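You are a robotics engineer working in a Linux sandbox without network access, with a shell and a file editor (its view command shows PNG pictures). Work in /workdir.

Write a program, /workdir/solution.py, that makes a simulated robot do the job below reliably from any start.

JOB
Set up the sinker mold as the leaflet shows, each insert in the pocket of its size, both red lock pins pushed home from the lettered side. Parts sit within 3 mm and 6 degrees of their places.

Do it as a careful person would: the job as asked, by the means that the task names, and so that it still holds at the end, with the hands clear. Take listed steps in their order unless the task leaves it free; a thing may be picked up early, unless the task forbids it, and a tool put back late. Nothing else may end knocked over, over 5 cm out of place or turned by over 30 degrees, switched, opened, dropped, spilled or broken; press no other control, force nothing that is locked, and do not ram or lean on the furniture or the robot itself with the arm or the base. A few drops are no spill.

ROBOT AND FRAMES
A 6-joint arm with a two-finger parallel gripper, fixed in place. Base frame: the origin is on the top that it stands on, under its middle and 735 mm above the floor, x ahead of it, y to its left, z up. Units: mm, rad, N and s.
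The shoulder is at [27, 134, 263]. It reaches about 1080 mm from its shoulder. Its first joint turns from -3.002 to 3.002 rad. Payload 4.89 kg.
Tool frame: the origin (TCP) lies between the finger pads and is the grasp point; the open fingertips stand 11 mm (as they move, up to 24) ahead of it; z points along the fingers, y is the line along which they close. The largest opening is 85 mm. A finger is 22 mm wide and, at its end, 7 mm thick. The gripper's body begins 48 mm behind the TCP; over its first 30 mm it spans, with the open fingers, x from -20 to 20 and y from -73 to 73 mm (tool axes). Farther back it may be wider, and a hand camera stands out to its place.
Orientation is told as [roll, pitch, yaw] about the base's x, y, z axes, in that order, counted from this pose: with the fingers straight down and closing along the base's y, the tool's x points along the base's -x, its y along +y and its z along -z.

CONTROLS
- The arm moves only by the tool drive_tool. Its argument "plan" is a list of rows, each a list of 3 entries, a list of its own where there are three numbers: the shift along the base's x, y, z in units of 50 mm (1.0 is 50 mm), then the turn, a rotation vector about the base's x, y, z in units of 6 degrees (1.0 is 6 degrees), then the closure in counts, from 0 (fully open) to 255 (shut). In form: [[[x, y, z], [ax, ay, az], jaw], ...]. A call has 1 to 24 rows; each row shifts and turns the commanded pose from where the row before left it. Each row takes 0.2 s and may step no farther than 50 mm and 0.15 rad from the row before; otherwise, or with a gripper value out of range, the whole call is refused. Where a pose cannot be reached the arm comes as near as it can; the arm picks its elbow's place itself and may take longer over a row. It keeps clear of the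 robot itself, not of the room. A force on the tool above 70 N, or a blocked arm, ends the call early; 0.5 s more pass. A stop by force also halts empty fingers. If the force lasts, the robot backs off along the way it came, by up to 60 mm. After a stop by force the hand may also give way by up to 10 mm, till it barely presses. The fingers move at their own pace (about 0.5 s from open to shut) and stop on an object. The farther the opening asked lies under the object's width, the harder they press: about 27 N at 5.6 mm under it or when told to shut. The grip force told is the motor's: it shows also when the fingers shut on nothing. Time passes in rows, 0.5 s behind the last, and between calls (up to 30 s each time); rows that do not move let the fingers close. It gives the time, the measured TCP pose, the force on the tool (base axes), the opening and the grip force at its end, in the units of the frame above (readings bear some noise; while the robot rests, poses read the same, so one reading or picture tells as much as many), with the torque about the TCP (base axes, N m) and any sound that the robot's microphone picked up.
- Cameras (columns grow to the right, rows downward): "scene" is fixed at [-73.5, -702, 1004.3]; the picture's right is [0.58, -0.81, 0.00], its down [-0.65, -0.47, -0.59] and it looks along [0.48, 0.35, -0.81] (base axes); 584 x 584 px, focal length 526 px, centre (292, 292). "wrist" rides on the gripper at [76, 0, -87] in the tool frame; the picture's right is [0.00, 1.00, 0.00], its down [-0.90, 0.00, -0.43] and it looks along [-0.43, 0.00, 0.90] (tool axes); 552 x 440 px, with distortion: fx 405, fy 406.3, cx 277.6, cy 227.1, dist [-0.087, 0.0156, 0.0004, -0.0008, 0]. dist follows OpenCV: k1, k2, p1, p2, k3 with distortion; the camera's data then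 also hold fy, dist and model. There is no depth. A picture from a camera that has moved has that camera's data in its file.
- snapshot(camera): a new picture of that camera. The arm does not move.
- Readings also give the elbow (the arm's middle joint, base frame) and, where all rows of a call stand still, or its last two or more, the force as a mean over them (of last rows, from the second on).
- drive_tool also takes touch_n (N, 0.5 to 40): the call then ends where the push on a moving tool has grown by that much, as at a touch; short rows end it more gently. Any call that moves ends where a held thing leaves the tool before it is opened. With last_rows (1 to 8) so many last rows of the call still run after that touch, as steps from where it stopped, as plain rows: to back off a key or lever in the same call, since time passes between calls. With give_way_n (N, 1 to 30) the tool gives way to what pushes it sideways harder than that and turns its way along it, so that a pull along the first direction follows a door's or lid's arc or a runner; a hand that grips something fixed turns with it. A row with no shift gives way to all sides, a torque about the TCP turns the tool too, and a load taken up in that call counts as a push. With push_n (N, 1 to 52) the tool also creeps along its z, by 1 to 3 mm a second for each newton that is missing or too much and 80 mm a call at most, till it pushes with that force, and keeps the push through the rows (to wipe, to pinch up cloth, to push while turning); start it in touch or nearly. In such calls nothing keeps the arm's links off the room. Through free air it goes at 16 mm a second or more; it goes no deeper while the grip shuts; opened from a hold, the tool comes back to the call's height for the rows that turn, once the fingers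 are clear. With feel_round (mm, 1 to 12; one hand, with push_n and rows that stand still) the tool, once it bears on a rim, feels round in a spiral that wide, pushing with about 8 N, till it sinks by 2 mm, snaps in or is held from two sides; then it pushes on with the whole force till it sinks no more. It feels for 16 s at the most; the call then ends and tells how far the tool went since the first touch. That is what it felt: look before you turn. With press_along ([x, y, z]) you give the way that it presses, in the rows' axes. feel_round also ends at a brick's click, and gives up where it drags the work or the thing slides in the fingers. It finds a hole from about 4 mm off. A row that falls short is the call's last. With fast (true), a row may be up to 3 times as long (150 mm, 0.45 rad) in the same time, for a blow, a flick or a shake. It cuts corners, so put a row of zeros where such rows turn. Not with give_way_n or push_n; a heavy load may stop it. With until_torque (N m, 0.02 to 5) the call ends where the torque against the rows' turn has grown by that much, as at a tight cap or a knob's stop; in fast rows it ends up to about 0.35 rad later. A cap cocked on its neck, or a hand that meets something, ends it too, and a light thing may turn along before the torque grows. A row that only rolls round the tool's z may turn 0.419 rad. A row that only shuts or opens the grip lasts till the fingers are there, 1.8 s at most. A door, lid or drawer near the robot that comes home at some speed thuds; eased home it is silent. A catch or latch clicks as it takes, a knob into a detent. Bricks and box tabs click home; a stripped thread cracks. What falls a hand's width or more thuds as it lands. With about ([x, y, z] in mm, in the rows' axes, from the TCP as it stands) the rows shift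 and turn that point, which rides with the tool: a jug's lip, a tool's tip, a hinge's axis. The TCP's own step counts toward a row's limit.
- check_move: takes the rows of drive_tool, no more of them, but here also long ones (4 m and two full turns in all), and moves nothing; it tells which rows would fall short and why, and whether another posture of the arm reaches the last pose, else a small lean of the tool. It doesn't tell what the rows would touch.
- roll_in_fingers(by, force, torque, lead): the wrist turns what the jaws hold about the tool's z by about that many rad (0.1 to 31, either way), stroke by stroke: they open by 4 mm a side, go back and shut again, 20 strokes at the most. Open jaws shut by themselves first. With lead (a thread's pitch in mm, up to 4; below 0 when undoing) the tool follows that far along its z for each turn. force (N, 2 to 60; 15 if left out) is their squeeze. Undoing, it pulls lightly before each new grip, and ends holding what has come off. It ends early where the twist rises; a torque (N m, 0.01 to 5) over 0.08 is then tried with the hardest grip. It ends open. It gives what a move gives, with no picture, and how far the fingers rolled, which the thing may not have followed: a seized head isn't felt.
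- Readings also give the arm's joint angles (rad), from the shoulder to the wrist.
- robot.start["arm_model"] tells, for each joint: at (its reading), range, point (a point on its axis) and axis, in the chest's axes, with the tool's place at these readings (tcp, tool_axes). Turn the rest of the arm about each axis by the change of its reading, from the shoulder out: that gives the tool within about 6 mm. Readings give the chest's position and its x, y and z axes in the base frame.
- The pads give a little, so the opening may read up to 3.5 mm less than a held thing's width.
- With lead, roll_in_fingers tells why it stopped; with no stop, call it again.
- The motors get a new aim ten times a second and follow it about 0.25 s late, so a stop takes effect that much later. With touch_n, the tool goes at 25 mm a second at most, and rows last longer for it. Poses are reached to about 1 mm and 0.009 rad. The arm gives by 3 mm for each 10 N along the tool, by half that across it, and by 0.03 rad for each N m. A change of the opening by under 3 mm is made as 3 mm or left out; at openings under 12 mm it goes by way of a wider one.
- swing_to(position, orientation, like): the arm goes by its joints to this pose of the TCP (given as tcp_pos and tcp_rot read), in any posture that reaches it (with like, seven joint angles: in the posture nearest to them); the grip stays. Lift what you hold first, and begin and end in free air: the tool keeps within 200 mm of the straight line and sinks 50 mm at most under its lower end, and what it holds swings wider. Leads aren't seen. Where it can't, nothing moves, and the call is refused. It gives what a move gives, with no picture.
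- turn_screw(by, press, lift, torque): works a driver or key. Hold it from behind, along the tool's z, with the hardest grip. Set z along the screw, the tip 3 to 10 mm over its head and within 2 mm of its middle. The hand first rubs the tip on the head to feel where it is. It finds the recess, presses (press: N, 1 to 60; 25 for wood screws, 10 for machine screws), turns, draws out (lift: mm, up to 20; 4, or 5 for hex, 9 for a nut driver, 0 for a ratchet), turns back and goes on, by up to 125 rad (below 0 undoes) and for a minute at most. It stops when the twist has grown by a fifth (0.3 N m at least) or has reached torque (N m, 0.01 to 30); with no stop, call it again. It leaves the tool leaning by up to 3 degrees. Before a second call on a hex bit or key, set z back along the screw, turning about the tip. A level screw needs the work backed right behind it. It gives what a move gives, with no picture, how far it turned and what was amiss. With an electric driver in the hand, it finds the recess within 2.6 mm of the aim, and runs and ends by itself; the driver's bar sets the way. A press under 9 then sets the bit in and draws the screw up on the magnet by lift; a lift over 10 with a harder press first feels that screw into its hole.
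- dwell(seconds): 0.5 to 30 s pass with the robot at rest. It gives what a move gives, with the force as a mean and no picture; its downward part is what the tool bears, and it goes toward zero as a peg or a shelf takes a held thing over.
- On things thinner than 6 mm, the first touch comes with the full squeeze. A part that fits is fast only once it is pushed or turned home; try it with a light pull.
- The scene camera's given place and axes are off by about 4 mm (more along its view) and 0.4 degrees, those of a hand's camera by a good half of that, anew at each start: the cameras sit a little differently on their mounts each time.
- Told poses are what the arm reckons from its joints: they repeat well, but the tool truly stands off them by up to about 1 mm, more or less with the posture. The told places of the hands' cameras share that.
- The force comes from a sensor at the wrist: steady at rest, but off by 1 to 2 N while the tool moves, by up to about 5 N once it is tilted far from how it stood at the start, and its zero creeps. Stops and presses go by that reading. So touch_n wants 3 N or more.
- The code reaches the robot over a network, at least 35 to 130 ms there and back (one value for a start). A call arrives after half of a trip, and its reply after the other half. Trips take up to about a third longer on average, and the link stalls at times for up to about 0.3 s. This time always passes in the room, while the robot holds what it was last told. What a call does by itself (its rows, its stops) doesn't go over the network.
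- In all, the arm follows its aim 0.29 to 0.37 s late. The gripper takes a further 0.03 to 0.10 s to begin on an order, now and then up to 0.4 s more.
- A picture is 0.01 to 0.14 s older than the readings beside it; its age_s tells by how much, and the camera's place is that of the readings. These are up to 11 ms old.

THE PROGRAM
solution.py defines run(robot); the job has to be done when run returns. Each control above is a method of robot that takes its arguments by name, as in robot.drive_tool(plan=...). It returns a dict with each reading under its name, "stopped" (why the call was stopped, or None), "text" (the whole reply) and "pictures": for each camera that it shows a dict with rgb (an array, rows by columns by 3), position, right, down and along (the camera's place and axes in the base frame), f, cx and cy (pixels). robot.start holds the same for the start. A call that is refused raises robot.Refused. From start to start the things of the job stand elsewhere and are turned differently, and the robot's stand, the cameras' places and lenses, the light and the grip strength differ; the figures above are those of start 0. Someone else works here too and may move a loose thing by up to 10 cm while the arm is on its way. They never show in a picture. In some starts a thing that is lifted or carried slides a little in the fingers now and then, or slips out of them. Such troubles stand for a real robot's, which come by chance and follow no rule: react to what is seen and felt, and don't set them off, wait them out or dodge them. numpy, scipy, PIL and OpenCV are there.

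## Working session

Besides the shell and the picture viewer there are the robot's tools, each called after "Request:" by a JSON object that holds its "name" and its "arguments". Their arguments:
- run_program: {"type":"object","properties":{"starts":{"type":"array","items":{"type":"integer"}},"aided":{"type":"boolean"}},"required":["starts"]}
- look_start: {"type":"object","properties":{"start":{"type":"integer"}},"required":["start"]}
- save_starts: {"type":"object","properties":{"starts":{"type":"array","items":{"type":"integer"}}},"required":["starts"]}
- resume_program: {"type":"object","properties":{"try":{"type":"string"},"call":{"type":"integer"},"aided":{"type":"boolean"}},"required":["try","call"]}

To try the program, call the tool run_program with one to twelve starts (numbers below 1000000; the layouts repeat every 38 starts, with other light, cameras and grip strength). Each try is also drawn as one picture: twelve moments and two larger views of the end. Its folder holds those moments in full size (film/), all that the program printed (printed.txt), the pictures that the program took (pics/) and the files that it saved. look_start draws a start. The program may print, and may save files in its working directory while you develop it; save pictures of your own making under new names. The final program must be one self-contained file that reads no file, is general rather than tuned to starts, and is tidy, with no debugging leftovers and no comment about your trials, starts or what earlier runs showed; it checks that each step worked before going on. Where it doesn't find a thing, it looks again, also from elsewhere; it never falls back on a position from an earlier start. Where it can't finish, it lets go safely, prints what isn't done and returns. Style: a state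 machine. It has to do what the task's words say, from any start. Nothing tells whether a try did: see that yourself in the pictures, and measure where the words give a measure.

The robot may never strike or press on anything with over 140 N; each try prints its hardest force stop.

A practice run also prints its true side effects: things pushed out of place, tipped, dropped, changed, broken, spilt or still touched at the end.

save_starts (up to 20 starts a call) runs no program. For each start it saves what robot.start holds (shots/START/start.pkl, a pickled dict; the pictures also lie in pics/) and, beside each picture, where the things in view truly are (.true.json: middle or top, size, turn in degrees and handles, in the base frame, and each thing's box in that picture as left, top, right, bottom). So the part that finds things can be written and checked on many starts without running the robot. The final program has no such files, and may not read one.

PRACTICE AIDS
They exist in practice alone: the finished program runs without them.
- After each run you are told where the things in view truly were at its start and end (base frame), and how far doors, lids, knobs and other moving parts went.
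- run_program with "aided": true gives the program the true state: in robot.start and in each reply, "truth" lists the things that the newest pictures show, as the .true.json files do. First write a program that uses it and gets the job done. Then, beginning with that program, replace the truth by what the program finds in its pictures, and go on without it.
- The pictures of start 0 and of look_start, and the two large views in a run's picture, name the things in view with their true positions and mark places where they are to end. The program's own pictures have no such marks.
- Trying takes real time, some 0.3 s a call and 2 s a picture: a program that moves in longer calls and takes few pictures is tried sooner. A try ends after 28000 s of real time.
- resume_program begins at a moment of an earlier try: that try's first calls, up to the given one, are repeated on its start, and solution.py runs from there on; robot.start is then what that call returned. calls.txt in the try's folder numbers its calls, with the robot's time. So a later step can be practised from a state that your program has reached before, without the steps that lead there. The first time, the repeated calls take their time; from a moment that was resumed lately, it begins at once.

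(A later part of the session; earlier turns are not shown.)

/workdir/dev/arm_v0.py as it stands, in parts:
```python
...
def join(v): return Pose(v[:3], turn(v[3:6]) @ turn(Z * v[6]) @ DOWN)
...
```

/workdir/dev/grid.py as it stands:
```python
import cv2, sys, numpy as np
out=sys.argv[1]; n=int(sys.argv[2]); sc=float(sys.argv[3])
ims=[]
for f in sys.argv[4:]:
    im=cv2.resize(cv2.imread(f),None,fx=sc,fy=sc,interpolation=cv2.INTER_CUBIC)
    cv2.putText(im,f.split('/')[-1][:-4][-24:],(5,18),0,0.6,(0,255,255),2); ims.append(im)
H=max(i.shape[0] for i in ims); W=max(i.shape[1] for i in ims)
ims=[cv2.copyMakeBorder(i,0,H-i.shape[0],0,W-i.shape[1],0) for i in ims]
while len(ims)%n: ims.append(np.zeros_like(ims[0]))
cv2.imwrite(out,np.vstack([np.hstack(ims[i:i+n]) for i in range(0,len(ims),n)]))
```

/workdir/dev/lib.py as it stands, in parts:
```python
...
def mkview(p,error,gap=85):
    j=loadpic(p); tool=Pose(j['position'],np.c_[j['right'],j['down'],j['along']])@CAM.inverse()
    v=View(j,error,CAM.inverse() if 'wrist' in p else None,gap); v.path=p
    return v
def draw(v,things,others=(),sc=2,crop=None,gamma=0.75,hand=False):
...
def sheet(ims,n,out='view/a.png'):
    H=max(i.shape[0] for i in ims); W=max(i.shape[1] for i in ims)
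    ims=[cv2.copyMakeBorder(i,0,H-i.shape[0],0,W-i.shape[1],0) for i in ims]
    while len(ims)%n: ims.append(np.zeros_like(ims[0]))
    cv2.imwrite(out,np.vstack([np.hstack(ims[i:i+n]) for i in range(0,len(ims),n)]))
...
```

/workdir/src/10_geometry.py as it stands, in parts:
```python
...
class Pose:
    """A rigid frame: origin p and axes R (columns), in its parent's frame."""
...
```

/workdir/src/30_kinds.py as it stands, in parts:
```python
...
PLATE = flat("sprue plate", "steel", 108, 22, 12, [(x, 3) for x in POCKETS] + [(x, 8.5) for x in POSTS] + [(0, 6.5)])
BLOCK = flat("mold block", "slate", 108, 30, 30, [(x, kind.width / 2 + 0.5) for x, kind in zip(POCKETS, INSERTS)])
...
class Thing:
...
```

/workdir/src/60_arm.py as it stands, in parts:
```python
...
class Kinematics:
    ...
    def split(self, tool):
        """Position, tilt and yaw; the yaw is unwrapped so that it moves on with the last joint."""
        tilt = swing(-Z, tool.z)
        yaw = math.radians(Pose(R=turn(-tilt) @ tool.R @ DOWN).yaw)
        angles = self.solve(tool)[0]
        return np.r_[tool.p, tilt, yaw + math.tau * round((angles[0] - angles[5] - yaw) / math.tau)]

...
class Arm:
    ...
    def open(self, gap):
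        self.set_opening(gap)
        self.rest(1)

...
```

```bash
cd /workdir; grep -E 'stock|block|board' runs/015_start1/printed.txt | cut -c1-160; echo; grep -vE -- '-- (next_step|choose_part|take|enter|check_seat|approach|align)' runs/015_start5/printed.txt | sed -n '3,112p' | cut -c1-150
```

```text
0#0 -- find_board
38#21   block mold block [ 493.1 -346.6   26.3] tilt 0 yaw -0.1 0.74 T[ -1.9   0.4 -23.7] t0
48#27   block mold block [ 494.2 -346.8   26.3] tilt 0 yaw -0.1 1.00 T[ -0.8   0.2 -23.7] t0 (0.92 1812) [-0.46  1.01 -2.2   0.1   0.05 -0.22  0.04]
48#27   board board [ 493.9 -311.8    5.8] tilt 0 yaw -0.1 1.00 T[ -1.1   0.2 -15.2] t0 (0.59 887)
48#27   stock sprue plate [ 484.2 -226.9   27.8] tilt 0 yaw -0.1 0.87 T[-0.8  0.1 -0.2] t0
48#27   stock 1 oz insert [ 495.1 -433.2   29.4] tilt 0 yaw 0.5 0.87 T[-0.9 -0.2 -0.6] t0
48#27   stock 1/4 oz insert [ 313.1 -326.5   29.7] tilt 0 yaw 2.3 0.86 T[-0.9  0.5 -0.3] t0
48#27   stock 2 oz insert [ 184.6 -435.4   18. ] tilt 0 yaw -0.5 0.90 T[-1.4  0.6 -0. ] t0
48#27   stock 1/2 oz insert [ 351.7 -468.7   18. ] tilt 0 yaw -3.5 0.86 T[-1.3  0.3 -0. ] t0
48#27   stock lock pin [ 294.5 -234.5   27.6] tilt 90 yaw -1.3 0.74 T[-0.5  0.5  0.6] t0
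48#27   stock lock pin [ 694.7 -234.7   27.1] tilt 92 yaw -0.8 0.56 T[-0.3  0.3  0.1] t0
48#27   stock pouring cup [ 490.5 -173.2   26.8] tilt 0 yaw -0.5 0.75 T[-0.5 -0.2 -0.2] t0
48#27   stock core pin [ 730.  -326.3   44.1] tilt 1 yaw -1.1 0.91 T[ 0.  -0.3 -0.9] t2
48#27   stock core pin [ 675.1 -326.    44.1] tilt 1 yaw -0.3 0.93 T[ 0.1 -0.  -0.9] t2
48#27   stock core pin [ 728.2 -387.7   44.1] tilt 0 yaw 0.3 0.93 T[-0.8 -0.7 -0.9] t2
48#27   stock core pin [ 674.5 -386.1   44.1] tilt 0 yaw 4.0 0.88 T[-0.5 -0.1 -0.9] t2
48#27   stock pouring cup [696.1 -43.5  11.1] tilt 90 yaw -16.8 0.41 T[205.1 129.5 -15.9] t0

5#3   leaflet leaflet [ 506.2 -118.8  131.9] tilt 0 yaw 1.1 1.00 T[  2.2 -98.8  -1.1] t0 (0.53 225)
5#3 -- survey
18#11   block mold block [ 493.1 -347.9   27.5] tilt 0 yaw -0.1 0.77 T[ -1.9  -0.9 -22.5] t0
28#17   block mold block [ 494.1 -348.    27.5] tilt 0 yaw -0.0 1.00 T[ -0.9  -1.  -22.5] t0 (0.92 1772) [-0.68  1.15  3.51  0.26  0.09 -0.43  0.02]
28#17   board board [ 493.7 -313.3    5.7] tilt 0 yaw -0.1 1.00 T[ -1.3  -1.3 -15.3] t0 (0.65 863)
28#17   stock sprue plate [ 483.7 -227.8   28.1] tilt 0 yaw -0.1 0.96 T[-1.3 -0.8  0.1] t0
28#17   stock 1/2 oz insert [ 508.8 -441.2   30.1] tilt 0 yaw -4.2 0.92 T[-1.2 -1.2  0.1] t0
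28#17   stock 1 oz insert [ 366.  -138.4   14. ] tilt 90 yaw 0.3 0.86 T[-1.  -0.4 -0. ] t90
28#17   stock 2 oz insert [ 167.1 -373.5   15.9] tilt 90 yaw 178.2 0.76 T[-1.9 -0.5 -0.1] t90
28#17   stock 1/4 oz insert [ 176.5 -297.2   18. ] tilt 0 yaw -0.2 0.74 T[-1.5 -0.2 -0. ] t0
28#17   stock lock pin [ 694.6 -235.3   26.1] tilt 90 yaw -0.6 0.72 T[-0.4 -0.3 -0.9] t0
28#17   stock lock pin [ 293.8 -235.2   26.8] tilt 90 yaw -0.4 0.71 T[-1.2 -0.2 -0.2] t0
28#17   stock pouring cup [ 308.6 -153.5   15.1] tilt 0 yaw 5.7 0.71 T[-1.4 -0.5  0.1] t0
28#17   stock core pin [ 728.4 -388.9   44.2] tilt 0 yaw 8.5 0.89 T[-0.6 -1.9 -0.8] t2
28#17   stock core pin [ 730.2 -327.1   44.1] tilt 0 yaw 0.5 0.84 T[ 0.2 -1.1 -0.9] t2
28#17   stock core pin [ 674.9 -327.    44.2] tilt 1 yaw 1.1 0.82 T[-0.1 -1.  -0.8] t2
28#17   stock core pin [ 674.5 -387.2   44.2] tilt 0 yaw -6.2 0.84 T[-0.5 -1.2 -0.8] t2
28#17   stock core pin [1044.2 -254.4    6.9] tilt 90 yaw -27.3 0.46 T[314.2  71.6 -38.1] t2
28#17 target 1/4 oz insert
28#17 grip [ 176.55 -297.19   44.47] [-0. -0. -1.] [ 0.71 -0.71 -0.  ] 36 [-0.   -0.   44.52]
40#19   recognise 1/4 oz insert [ 176.7 -296.8   17.9] tilt 0 yaw -1.6 0.80 T[-1.3  0.2 -0.1] t0 (0.80 140)
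46#22 held 19.90 [ 0.07  0.11 -0.33] [-0.22 -0.05  0.82]
56#25   load 0.87 [-0.14 -0.2  -0.15] [-0.34 -0.02  0.  ] T[-0.2 -0.4  0. ] t1
56#25 mold 0.82 303 [-0.17 -0.05  0.  ] -0.04
63#28 push False 13.60 21.50 [0.49 0.03 1.39]
66#30 push False 14.10 21.50 [ 0.89  0.33 -0.31]
66#30 entered 1/4 oz insert 7.40 [ 0.64 -0.01  7.77]
69#33   load 0.87 [ 0.37 -0.06 -0.05] [ 0.15  1.02 -0.01] T[ 0.1 -0.7  0.3] t1
69#33 mold 0.83 299 [0.05 0.1  0.07] -0.00
78#36 push False 22.60 21.50 [0.19 0.27 1.16]
78#36 entered 1/4 oz insert -1.10 [ 1.21  0.03 -0.57]
81#39 seated? 1/4 oz insert 0.81 92 [ 0.19 -0.36  0.92] 0.65
81#39 target 1/2 oz insert
81#39 grip [ 508.86 -441.35   56.42] [-0.  0. -1.] [-1.  0.  0.] 40 [-0.    0.   44.32]
83#41   recognise 1/2 oz insert [ 509.7 -440.6   30. ] tilt 0 yaw 2.6 0.78 T[-0.3 -0.6  0. ] t0 (0.78 161)
89#44 held 24.20 [-0.5   0.31 -0.14] [-0.07 -0.06  0.02]
91#46   load 0.88 [ 0.01 -0.37 -0.45] [ 0.12 -0.05  0.  ] T[-0.7 -0.3 -0. ] t0
91#46 mold 0.85 302 [0.1  0.22 0.02] 0.02
100#49 push False 21.50 21.50 [0.13 0.55 1.59]
100#49 entered 1/2 oz insert -0.00 [0.49 0.26 0.02]
103#52 seated? 1/2 oz insert 0.86 108 [0.02 0.13 0.52] 0.35
103#52 target 1 oz insert
103#52 -- inspect
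110#56   recognise 1 oz insert [ 366.6 -139.4   14.1] tilt 91 yaw -0.2 0.71 T[-0.4 -1.4  0.1] t90 (0.70 130)
110#56 grip [ 366.62 -139.29   26.66] [-0.   -0.01 -1.  ] [-0.   -1.    0.01] 44 [18.   -0.   12.55]
119#59   recognise 1 oz insert [ 366.7 -139.1   14.5] tilt 90 yaw 0.1 0.73 T[-0.3 -1.1  0.5] t90 (0.82 131)
127#62 held 27.70 [ 0.52 -0.56  0.  ] [-0.24  0.14  1.04]
127#62 -- set_down
134#65 set down [-0.14 -0.63 -0.2 ]
138#67 target 1 oz insert
138#67 -- inspect
145#71   recognise 1 oz insert [ 367.2 -423.2   26.5] tilt 90 yaw 137.4 0.85 T[-0.8 -0.2  0.5] t90 (0.88 184)
145#71 grip [ 367.12 -412.59   40.03] [ 0.   -0.5  -0.87] [-0.    0.87 -0.5 ] 44 [-18.08  -0.    26.05]
148#73   recognise 1 oz insert [ 367.4 -423.2   26.2] tilt 90 yaw 0.1 0.84 T[-0.6 -0.2  0.2] t90 (0.83 183)
156#76 held 27.70 [ 0.26 -0.2   0.21] [2.   1.1  2.93]
156#76 -- set_down
164#79 set down [ 0.16 -0.08 -0.37]
166#81 target 1 oz insert
166#81 grip [ 367.93 -423.15   56.26] [-0. -0. -1.] [-0.26  0.97 -0.  ] 44 [ 0.   -0.   44.05]
170#83   recognise 1 oz insert [ 368.  -424.1   30.1] tilt 0 yaw -90.2 0.86 T[-1.  -1.1  0.1] t0 (0.86 182)
176#86 held 27.70 [-0.31 -0.2   0.3 ] [0.03 0.4  0.4 ]
180#88   load 0.89 [ 0.56 -0.21 -0.64] [-0.27 -0.31  0.  ] T[-0.7 -0.5  0.9] t0
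180#88 mold 0.83 255 [ 0.12 -0.03 -0.04] 0.02
189#91 push False 21.40 21.50 [-0.05  0.53  2.  ]
189#91 entered 1 oz insert 0.10 [ 0.02 -0.25  0.08]
191#94 seated? 1 oz insert 0.88 124 [-0.06 -0.3   0.35] 0.37
191#94 target 2 oz insert
191#94 -- inspect
209#100   recognise 2 oz insert [ 167.5 -372.8   16.2] tilt 90 yaw -28.6 0.84 T[-1.5  0.2  0.2] t90 (0.87 205)
209#100 grip [ 167.58 -372.77   28.38] [-0. -0. -1.] [-1.   -0.08  0.  ] 48 [-18.    -0.    12.21]
212#102   recognise 2 oz insert [ 167.7 -372.8   16.2] tilt 90 yaw -78.7 0.82 T[-1.3  0.2  0.2] t90 (0.81 204)
221#105 held 31.20 [-0.21 -0.03  0.02] [-0.4   0.77  0.33]
221#105 -- set_down
228#108 set down [-0.08 -0.03 -0.04]
230#110 target 2 oz insert
230#110 -- inspect
248#116   recognise 2 oz insert [ 367.2 -423.6   28.1] tilt 90 yaw 24.5 0.83 T[-1.8 -0.6  0.1] t90 (0.85 205)
248#116 grip [ 359.35 -431.42   41.37] [ 0.5   0.5  -0.71] [-0.5 -0.5 -0.7] 48 [-11.31   0.    29.97]
252#118   recognise 2 oz insert [ 367.3 -423.5   27.4] tilt 90 yaw -100.5 0.80 T[-1.7 -0.5 -0.6] t90 (0.83 198)
260#121 held 31.20 [-0.06 -0.   -0.09] [-3.72  0.47  0.6 ]
260#121 -- set_down
270#125 set down [-0.07 -0.15  1.7 ]
273#127 target 2 oz insert
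273#127 grip [ 481.7  -423.25   57.52] [-0.   -0.01 -1.  ] [-0.   -1.    0.01] 48 [ 0.    0.   43.71]
276#129   recognise 2 oz insert [ 481.6 -424.    31.6] tilt 0 yaw 88.8 0.80 T[-0.4 -1.   1.6] t0 (0.80 203)
282#132 held 31.20 [-0.11 -0.36  0.21] [-0.2   0.66 -0.17]
292#135   load 0.89 [-0.64 -0.16  0.4 ] [-0.4 -0.1 -0. ] T[-0.8 -1.2  0.6] t0
292#135 mold 0.77 285 [-0.21 -0.16  0.01] -0.01
300#138 push False 21.10 21.50 [ 0.03 -0.12  0.29]
300#138 entered 2 oz insert 0.40 [-0.05  0.14  0.49]
304#141 seated? 2 oz insert 0.90 141 [-0.22 -0.47  0.72] 0.64
304#141 target sprue plate
304#141 grip [ 483.66 -227.77   38.79] [ 0.  0. -1.] [ 1. -0.  0.] 60 [-0.    0.   16.73]
306#143   recognise sprue plate [ 484.  -227.9   28.7] tilt 0 yaw -0.0 0.90 T[-1.  -0.9  0.7] t0 (0.90 379)
312#146 held 44.10 [-0.12 -0.06 -0.16] [-0.47  0.52  0.23]
315#148   load 0.92 [ 0.68 -0.36 -0.6 ] [0.02 0.06 0.  ] T[-0.4 -0.5  1.2] t0
315#148 mold 0.89 124 [0.38 0.15 0.  ] 0.03
325#151 push False 30.50 31.50 [-0.19  0.06  0.22]
327#153 push False 30.50 31.50 [-0.49  0.16  0.42]
327#153 entered sprue plate 1.00 [-0.2   0.17  0.74]
330#156 seated? sprue plate 0.97 331 [-0.28 -0.69  0.93] 0.22
330#156 target lock pin 1
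330#156 grip [ 293.66 -260.2    39.91] [ 0.  0. -1.] [0.01 1.   0.  ] 32 [54.    0.   13.14]
334#158   recognise lock pin [ 294.2 -235.7   26.7] tilt 90 yaw -0.1 0.81 T[-0.8 -0.7 -0.3] t0 (0.81 139)
340#161 held 15.60 [ 0.33  0.1  -0.18] [ 0.52  0.69 -0.37]
344#163   load 0.61 [-0.02 -0.53  0.56] [-0.   -0.07 -0.24] T[-0.4 -2.  -0.5] t0
344#163 mold 0.93 86 [-0.68  2.23 -0.01] 0.06
350#166 push False 3.40 29.50 [ 0.4   0.35 -0.63]
355#168 push False 27.60 29.50 [ 0.2  -0.65  0.47]
358#170 push False 27.70 29.50 [ 0.2  -0.55  0.37]
```

View /workdir/runs/015_start5/film.png

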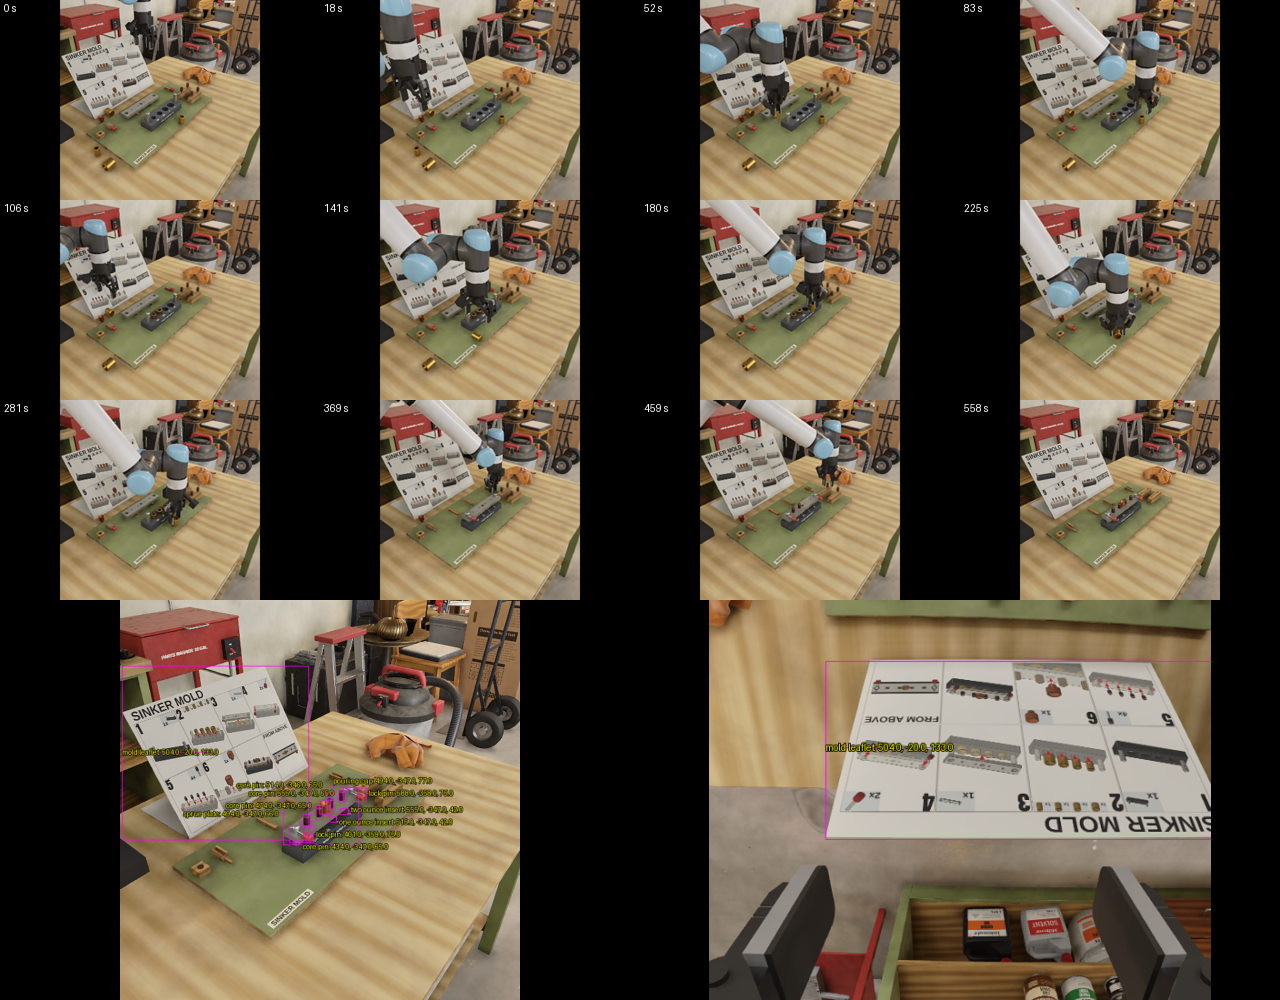

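```bash
cd /workdir; ls -l --time-style=full-iso runs/015_start1/pics | sed -n '2p;$p' | cut -c30-; ls -l --time-style=full-iso runs/015_start5/pics | sed -n '2p;$p' | cut -c30-; ls -ld --time-style=full-iso runs/015*/* | cut -c25-; grep -vE -- '-- (next_step|choose_part|take|enter|check_seat|approach|align)|target|grip' runs/015_start5/printed.txt | sed -n '95,136p' | cut -c1-130
cat > dev/t16.py <<'E'
import sys; sys.path.insert(0,'dev')
from lib import *
err=np.array([-0.68,1.15,3.51,0.26,0.09,-0.43,0.02]); ims=[]
B=Thing(BLOCK,Pose((494.1,-348,12.5))); Pl=Thing(PLATE,B.pose@Pose((0,0,48)))
for k in (163,)+tuple(int(p[-13:-10]) for p in sorted(glob.glob('runs/015_start5/pics/1[78]*_wrist.png'))[:3]):
    v=mkview(f'runs/015_start5/pics/{k:03d}_wrist.png',err,16); ims.append(draw(v,[B,Pl],sc=1.3))
sheet(ims,2)
E
python dev/t16.py
```

```text
95 1970-01-01 00:00:00.000000000 +0000 000_scene.json
32 1970-01-01 00:00:00.000000000 +0000 117_wrist.png
96 1970-01-01 00:00:00.000000000 +0000 000_scene.json
29 1970-01-01 00:00:00.000000000 +0000 320_wrist.png
    1956 1970-01-01 00:00:00.000000000 +0000 runs/015_start1/calls.txt
    4096 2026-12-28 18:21:23.725156221 +0000 runs/015_start1/film
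 1304598 1970-01-01 00:00:00.000000000 +0000 runs/015_start1/film.png
    4096 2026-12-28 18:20:26.061154114 +0000 runs/015_start1/pics
    5273 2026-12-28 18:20:29.262018637 +0000 runs/015_start1/printed.txt
   72347 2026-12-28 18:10:36.427764863 +0000 runs/015_start1/solution.py
    6080 1970-01-01 00:00:00.000000000 +0000 runs/015_start5/calls.txt
    4096 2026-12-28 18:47:15.805212949 +0000 runs/015_start5/film
 1297807 1970-01-01 00:00:00.000000000 +0000 runs/015_start5/film.png
    4096 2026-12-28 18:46:35.927600036 +0000 runs/015_start5/pics
   14108 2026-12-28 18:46:38.733211594 +0000 runs/015_start5/printed.txt
   72347 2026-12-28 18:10:36.495358929 +0000 runs/015_start5/solution.py
364#175   recognise lock pin [ 694.7 -236.5   26. ] tilt 90 yaw 0.0 0.78 T[-0.3 -1.5 -1. ] t0 (0.78 146)
370#178 held 15.60 [ 0.17 -0.33 -0.15] [0.27 0.75 0.22]
374#180   load 0.68 [ 0.38  0.02 -0.11] [-0.    0.16  0.57] T[-0.1 -2.4 -1.2] t1
374#180 mold 0.81 94 [-0.89 -0.51 -0.  ] -0.38
380#183 push False 4.90 29.50 [ 0.25  0.35 -0.17]
382#185 push False 5.00 29.50 [ 0.55 -0.05 -0.67]
382#185 entered lock pin 2 24.50 [ 0.53 -0.37 24.98]
385#188   load 0.58 [ 0.04 -1.38  0.47] [ 0.   -0.61 -1.83] T[-0.4 -2.4 -0.8] t0
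385#188 mold 0.90 89 [ 0.72  0.97 -0.  ] 0.04
394#191 push False 27.70 29.50 [ 0.03 -0.77 -0.19]
397#193 push False 27.80 29.50 [-0.07 -1.07 -0.19]
397#193 entered lock pin 2 1.70 [ 1.34 -0.38  1.9 ]
400#196 seated? lock pin 2 0.65 118 [0.36 0.13 1.88] 3.35
402#198   recognise core pin [ 675.1 -327.7   44.3] tilt 1 yaw -3.9 0.86 T[ 0.1 -1.7 -0.7] t2 (0.86 68)
408#201 held 13.70 [ 0.19  0.14 -0.19] [0.43 0.68 0.11]
412#203   load 0.61 [1.58 1.15 0.06] [-1.88  1.62  0.  ] T[-0.8 -0.1 -1.1] t1
412#203 mold 0.80 191 [ 0.12 -1.68  0.06] 0.48
423#207 push False 40.40 39.50 [ 0.21 -0.17  1.08]
423#207 entered core pin 1 -0.90 [ 0.09 -0.07 -1.12]
426#210 seated? core pin 1 0.97 68 [-0.61 -0.32 -0.05] 0.46
429#212   recognise core pin [ 675.4 -386.6   44.3] tilt 1 yaw -10.3 0.65 T[ 0.4 -0.6 -0.7] t2 (0.65 70)
435#215 held 14.00 [-0.33  0.02 -0.22] [0.33 0.59 0.05]
439#217   load 0.73 [ 0.71 -0.45 -0.47] [-0.07  1.03  0.  ] T[-0.1 -1.  -0.2] t0
439#217 mold 0.83 207 [-0.24 -0.74  0.1 ] 0.23
448#220 push False 40.20 39.50 [ 0.92 -0.03  0.77]
448#220 entered core pin 2 -0.70 [ 0.45 -0.51 -1.06]
451#223 seated? core pin 2 0.96 68 [-0.52 -0.31 -0.24] 0.83
454#225   recognise core pin [ 731.2 -326.5   44.2] tilt 1 yaw 2.2 0.72 T[ 1.2 -0.5 -0.8] t2 (0.72 70)
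460#228 held 14.00 [0.36 0.23 0.11] [0.   0.66 0.52]
464#230   load 0.67 [ 0.93 -0.2  -0.38] [-0.34  1.7  -0.  ] T[ 0.3 -0.3 -0.9] t1
464#230 mold 0.83 203 [0.31 0.28 0.14] 0.02
472#233 push False 30.90 39.50 [ 0.97  0.59 -0.89]
475#235 push False 36.00 39.50 [ 1.47 -0.01 -0.79]
479#237 push True 41.10 39.50 [ 0.37 -0.01  1.31]
479#237 entered core pin 3 -1.60 [ 0.33  0.03 -1.33]
482#240 seated? core pin 3 0.97 68 [-0.64  0.21 -0.74] 0.72
485#242   recognise core pin [ 728.9 -388.1   44.3] tilt 0 yaw 9.3 0.91 T[-0.1 -1.1 -0.7] t2 (0.91 69)
491#245 held 14.00 [-0.36  0.42  0.17] [-0.32  0.86  0.02]
499#248   load 0.79 [ 0.59  0.19 -0.06] [-0.75  1.51 -0.  ] T[-1.4 -0.8 -0.9] t2
499#248 mold 0.84 174 [-0.18 -0.01  0.06] -0.09
506#251 push False 7.00 39.50 [ 0.44  0.01 -0.69]
512#253 push False 40.70 39.50 [-0.06 -0.29  0.21]Traceback (most recent call last):
  File "/workdir/dev/t16.py", line 6, in <module>
    v=mkview(f'runs/015_start5/pics/{k:03d}_wrist.png',err,16); ims.append(draw(v,[B,Pl],sc=1.3))
  File "/workdir/dev/lib.py", line 10, in mkview
    j=loadpic(p); tool=Pose(j['position'],np.c_[j['right'],j['down'],j['along']])@CAM.inverse()
  File "/workdir/dev/lib.py", line 8, in loadpic
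    j=json.load(open(p[:-4]+'.json')); j['rgb']=cv2.imread(p)[:,:,::-1].copy(); return j
                ~~~~^^^^^^^^^^^^^^^^
FileNotFoundError: [Errno 2] No such file or directory: 'runs/015_start5/pics/163_wrist.json'
```

View /workdir/view/a.png

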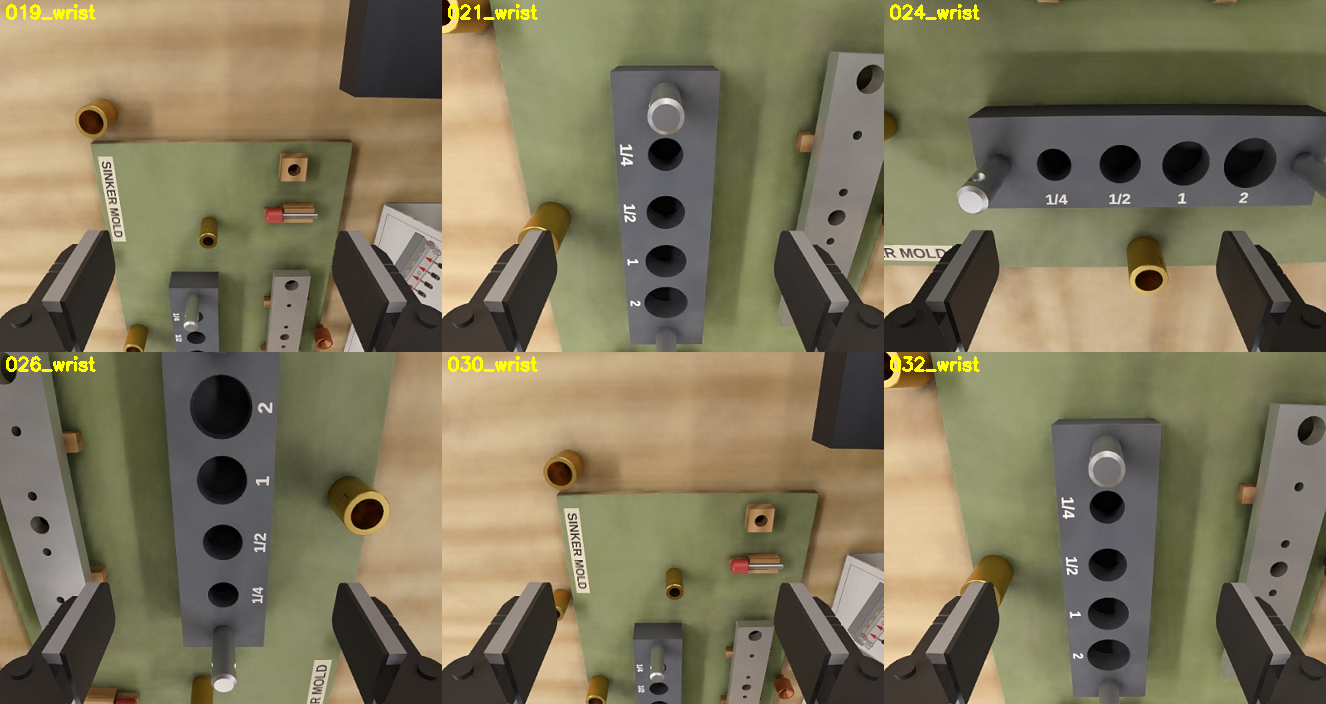

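```bash
cd /workdir; ls -ld --time-style=full-iso runs/010*/printed.txt runs/010*/solution.py | awk '{print $7,$9}' | cut -c1-8,19- | sort | paste - - - -; tail -qn1 runs/010*/calls.txt | paste - - - - - -; ls runs/015_start5/pics/*.png | xargs -n1 basename | tr '\n' ' '; grep snapshot runs/015_start5/calls.txt | cut -d' ' -f1 | tr '\n' ' '
```

```text
16:34:13 runs/010_start28/solution.py	16:34:14 runs/010_start17/solution.py	16:34:14 runs/010_start33/solution.py	16:34:14 runs/010_start5/solution.py
16:34:52 runs/010_start29/solution.py	16:34:59 runs/010_start12/solution.py	16:34:59 runs/010_start19/solution.py	16:35:01 runs/010_start6/solution.py
16:35:25 runs/010_start33/printed.txt	16:35:30 runs/010_start17/printed.txt	16:35:40 runs/010_start26/solution.py	16:35:46 runs/010_start28/printed.txt
16:35:47 runs/010_start23/solution.py	16:35:48 runs/010_start18/solution.py	16:35:48 runs/010_start22/solution.py	16:36:13 runs/010_start5/printed.txt
16:36:33 runs/010_start12/printed.txt	16:36:33 runs/010_start29/printed.txt	16:37:05 runs/010_start19/printed.txt	16:37:19 runs/010_start26/printed.txt
16:37:20 runs/010_start22/printed.txt	16:37:25 runs/010_start23/printed.txt	16:37:32 runs/010_start6/printed.txt	16:39:04 runs/010_start18/printed.txt
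20 27.4 s snapshot	18 22.1 s snapshot	26 33.1 s snapshot	22 38.3 s snapshot	22 25.2 s snapshot	22 27.7 s snapshot
22 29.0 s snapshot	20 24.8 s snapshot	22 29.6 s snapshot	18 19.9 s snapshot	26 34.4 s snapshot	28 43.8 s snapshot
000_scene.png 000_wrist.png 001_scene.png 004_wrist.png 007_wrist.png 009_wrist.png 011_wrist.png 014_wrist.png 016_wrist.png 019_wrist.png 021_wrist.png 024_wrist.png 032_wrist.png 042_wrist.png 050_wrist.png 053_wrist.png 059_wrist.png 067_wrist.png 070_wrist.png 072_wrist.png 076_wrist.png 083_wrist.png 089_wrist.png 091_wrist.png 093_wrist.png 100_wrist.png 106_wrist.png 112_wrist.png 119_wrist.png 123_wrist.png 126_wrist.png 129_wrist.png 135_wrist.png 142_wrist.png 145_wrist.png 148_wrist.png 155_wrist.png 160_wrist.png 167_wrist.png 174_wrist.png 176_wrist.png 182_wrist.png 191_wrist.png 193_wrist.png 198_wrist.png 209_wrist.png 211_wrist.png 217_wrist.png 225_wrist.png 234_wrist.png 236_wrist.png 242_wrist.png 249_wrist.png 251_wrist.png 257_wrist.png 263_wrist.png 265_wrist.png 271_wrist.png 281_wrist.png 284_wrist.png 290_wrist.png 299_wrist.png 301_wrist.png 306_wrist.png 313_wrist.png 316_wrist.png 318_wrist.png 320_wrist.png 1 3 5 7 9 11 13 15 17 19 25 33 39 41 46 52 54 56 59 64 69 71 73 78 83 88 94 97 100 102 107 113 116 118 124 129 135 141 143 148 156 158 163 173 175 180 188 196 198 203 210 212 217 223 225 230 240 242 248 256 258 263 269 272 274 276 
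```

```bash
cd /workdir; cat >> dev/lib.py <<'E'
def picof(run,n):
    calls=[int(l.split()[0]) for l in open(f'runs/{run}/calls.txt') if 'snapshot' in l]
    return [p for p in sorted(glob.glob(f'runs/{run}/pics/*.png')) if '/000_' not in p][calls.index(n)]
E
cat > dev/pic.py <<'E'
import sys; sys.path.insert(0,'dev')
from lib import picof; import os
os.system(f"python dev/grid.py view/a.png {sys.argv[1]} {sys.argv[2]} "+' '.join(picof(a.split(':')[0],int(n)) for a in sys.argv[3:] for n in a.split(':')[1].split(',')))
E
cat > dev/t16.py <<'E'
import sys; sys.path.insert(0,'dev')
from lib import *
err=np.array([-0.68,1.15,3.51,0.26,0.09,-0.43,0.02]); ims=[]
B=Thing(BLOCK,Pose((494.1,-348,12.5))); Pl=Thing(PLATE,B.pose@Pose((0,0,48)))
for k in (163,180,203,148):
    v=mkview(picof('015_start5',k),err,16); ims.append(draw(v,[B,Pl] if k!=148 else [B],sc=1.3))
sheet(ims,2)
E
python dev/t16.py
```

```text
(no output)
```

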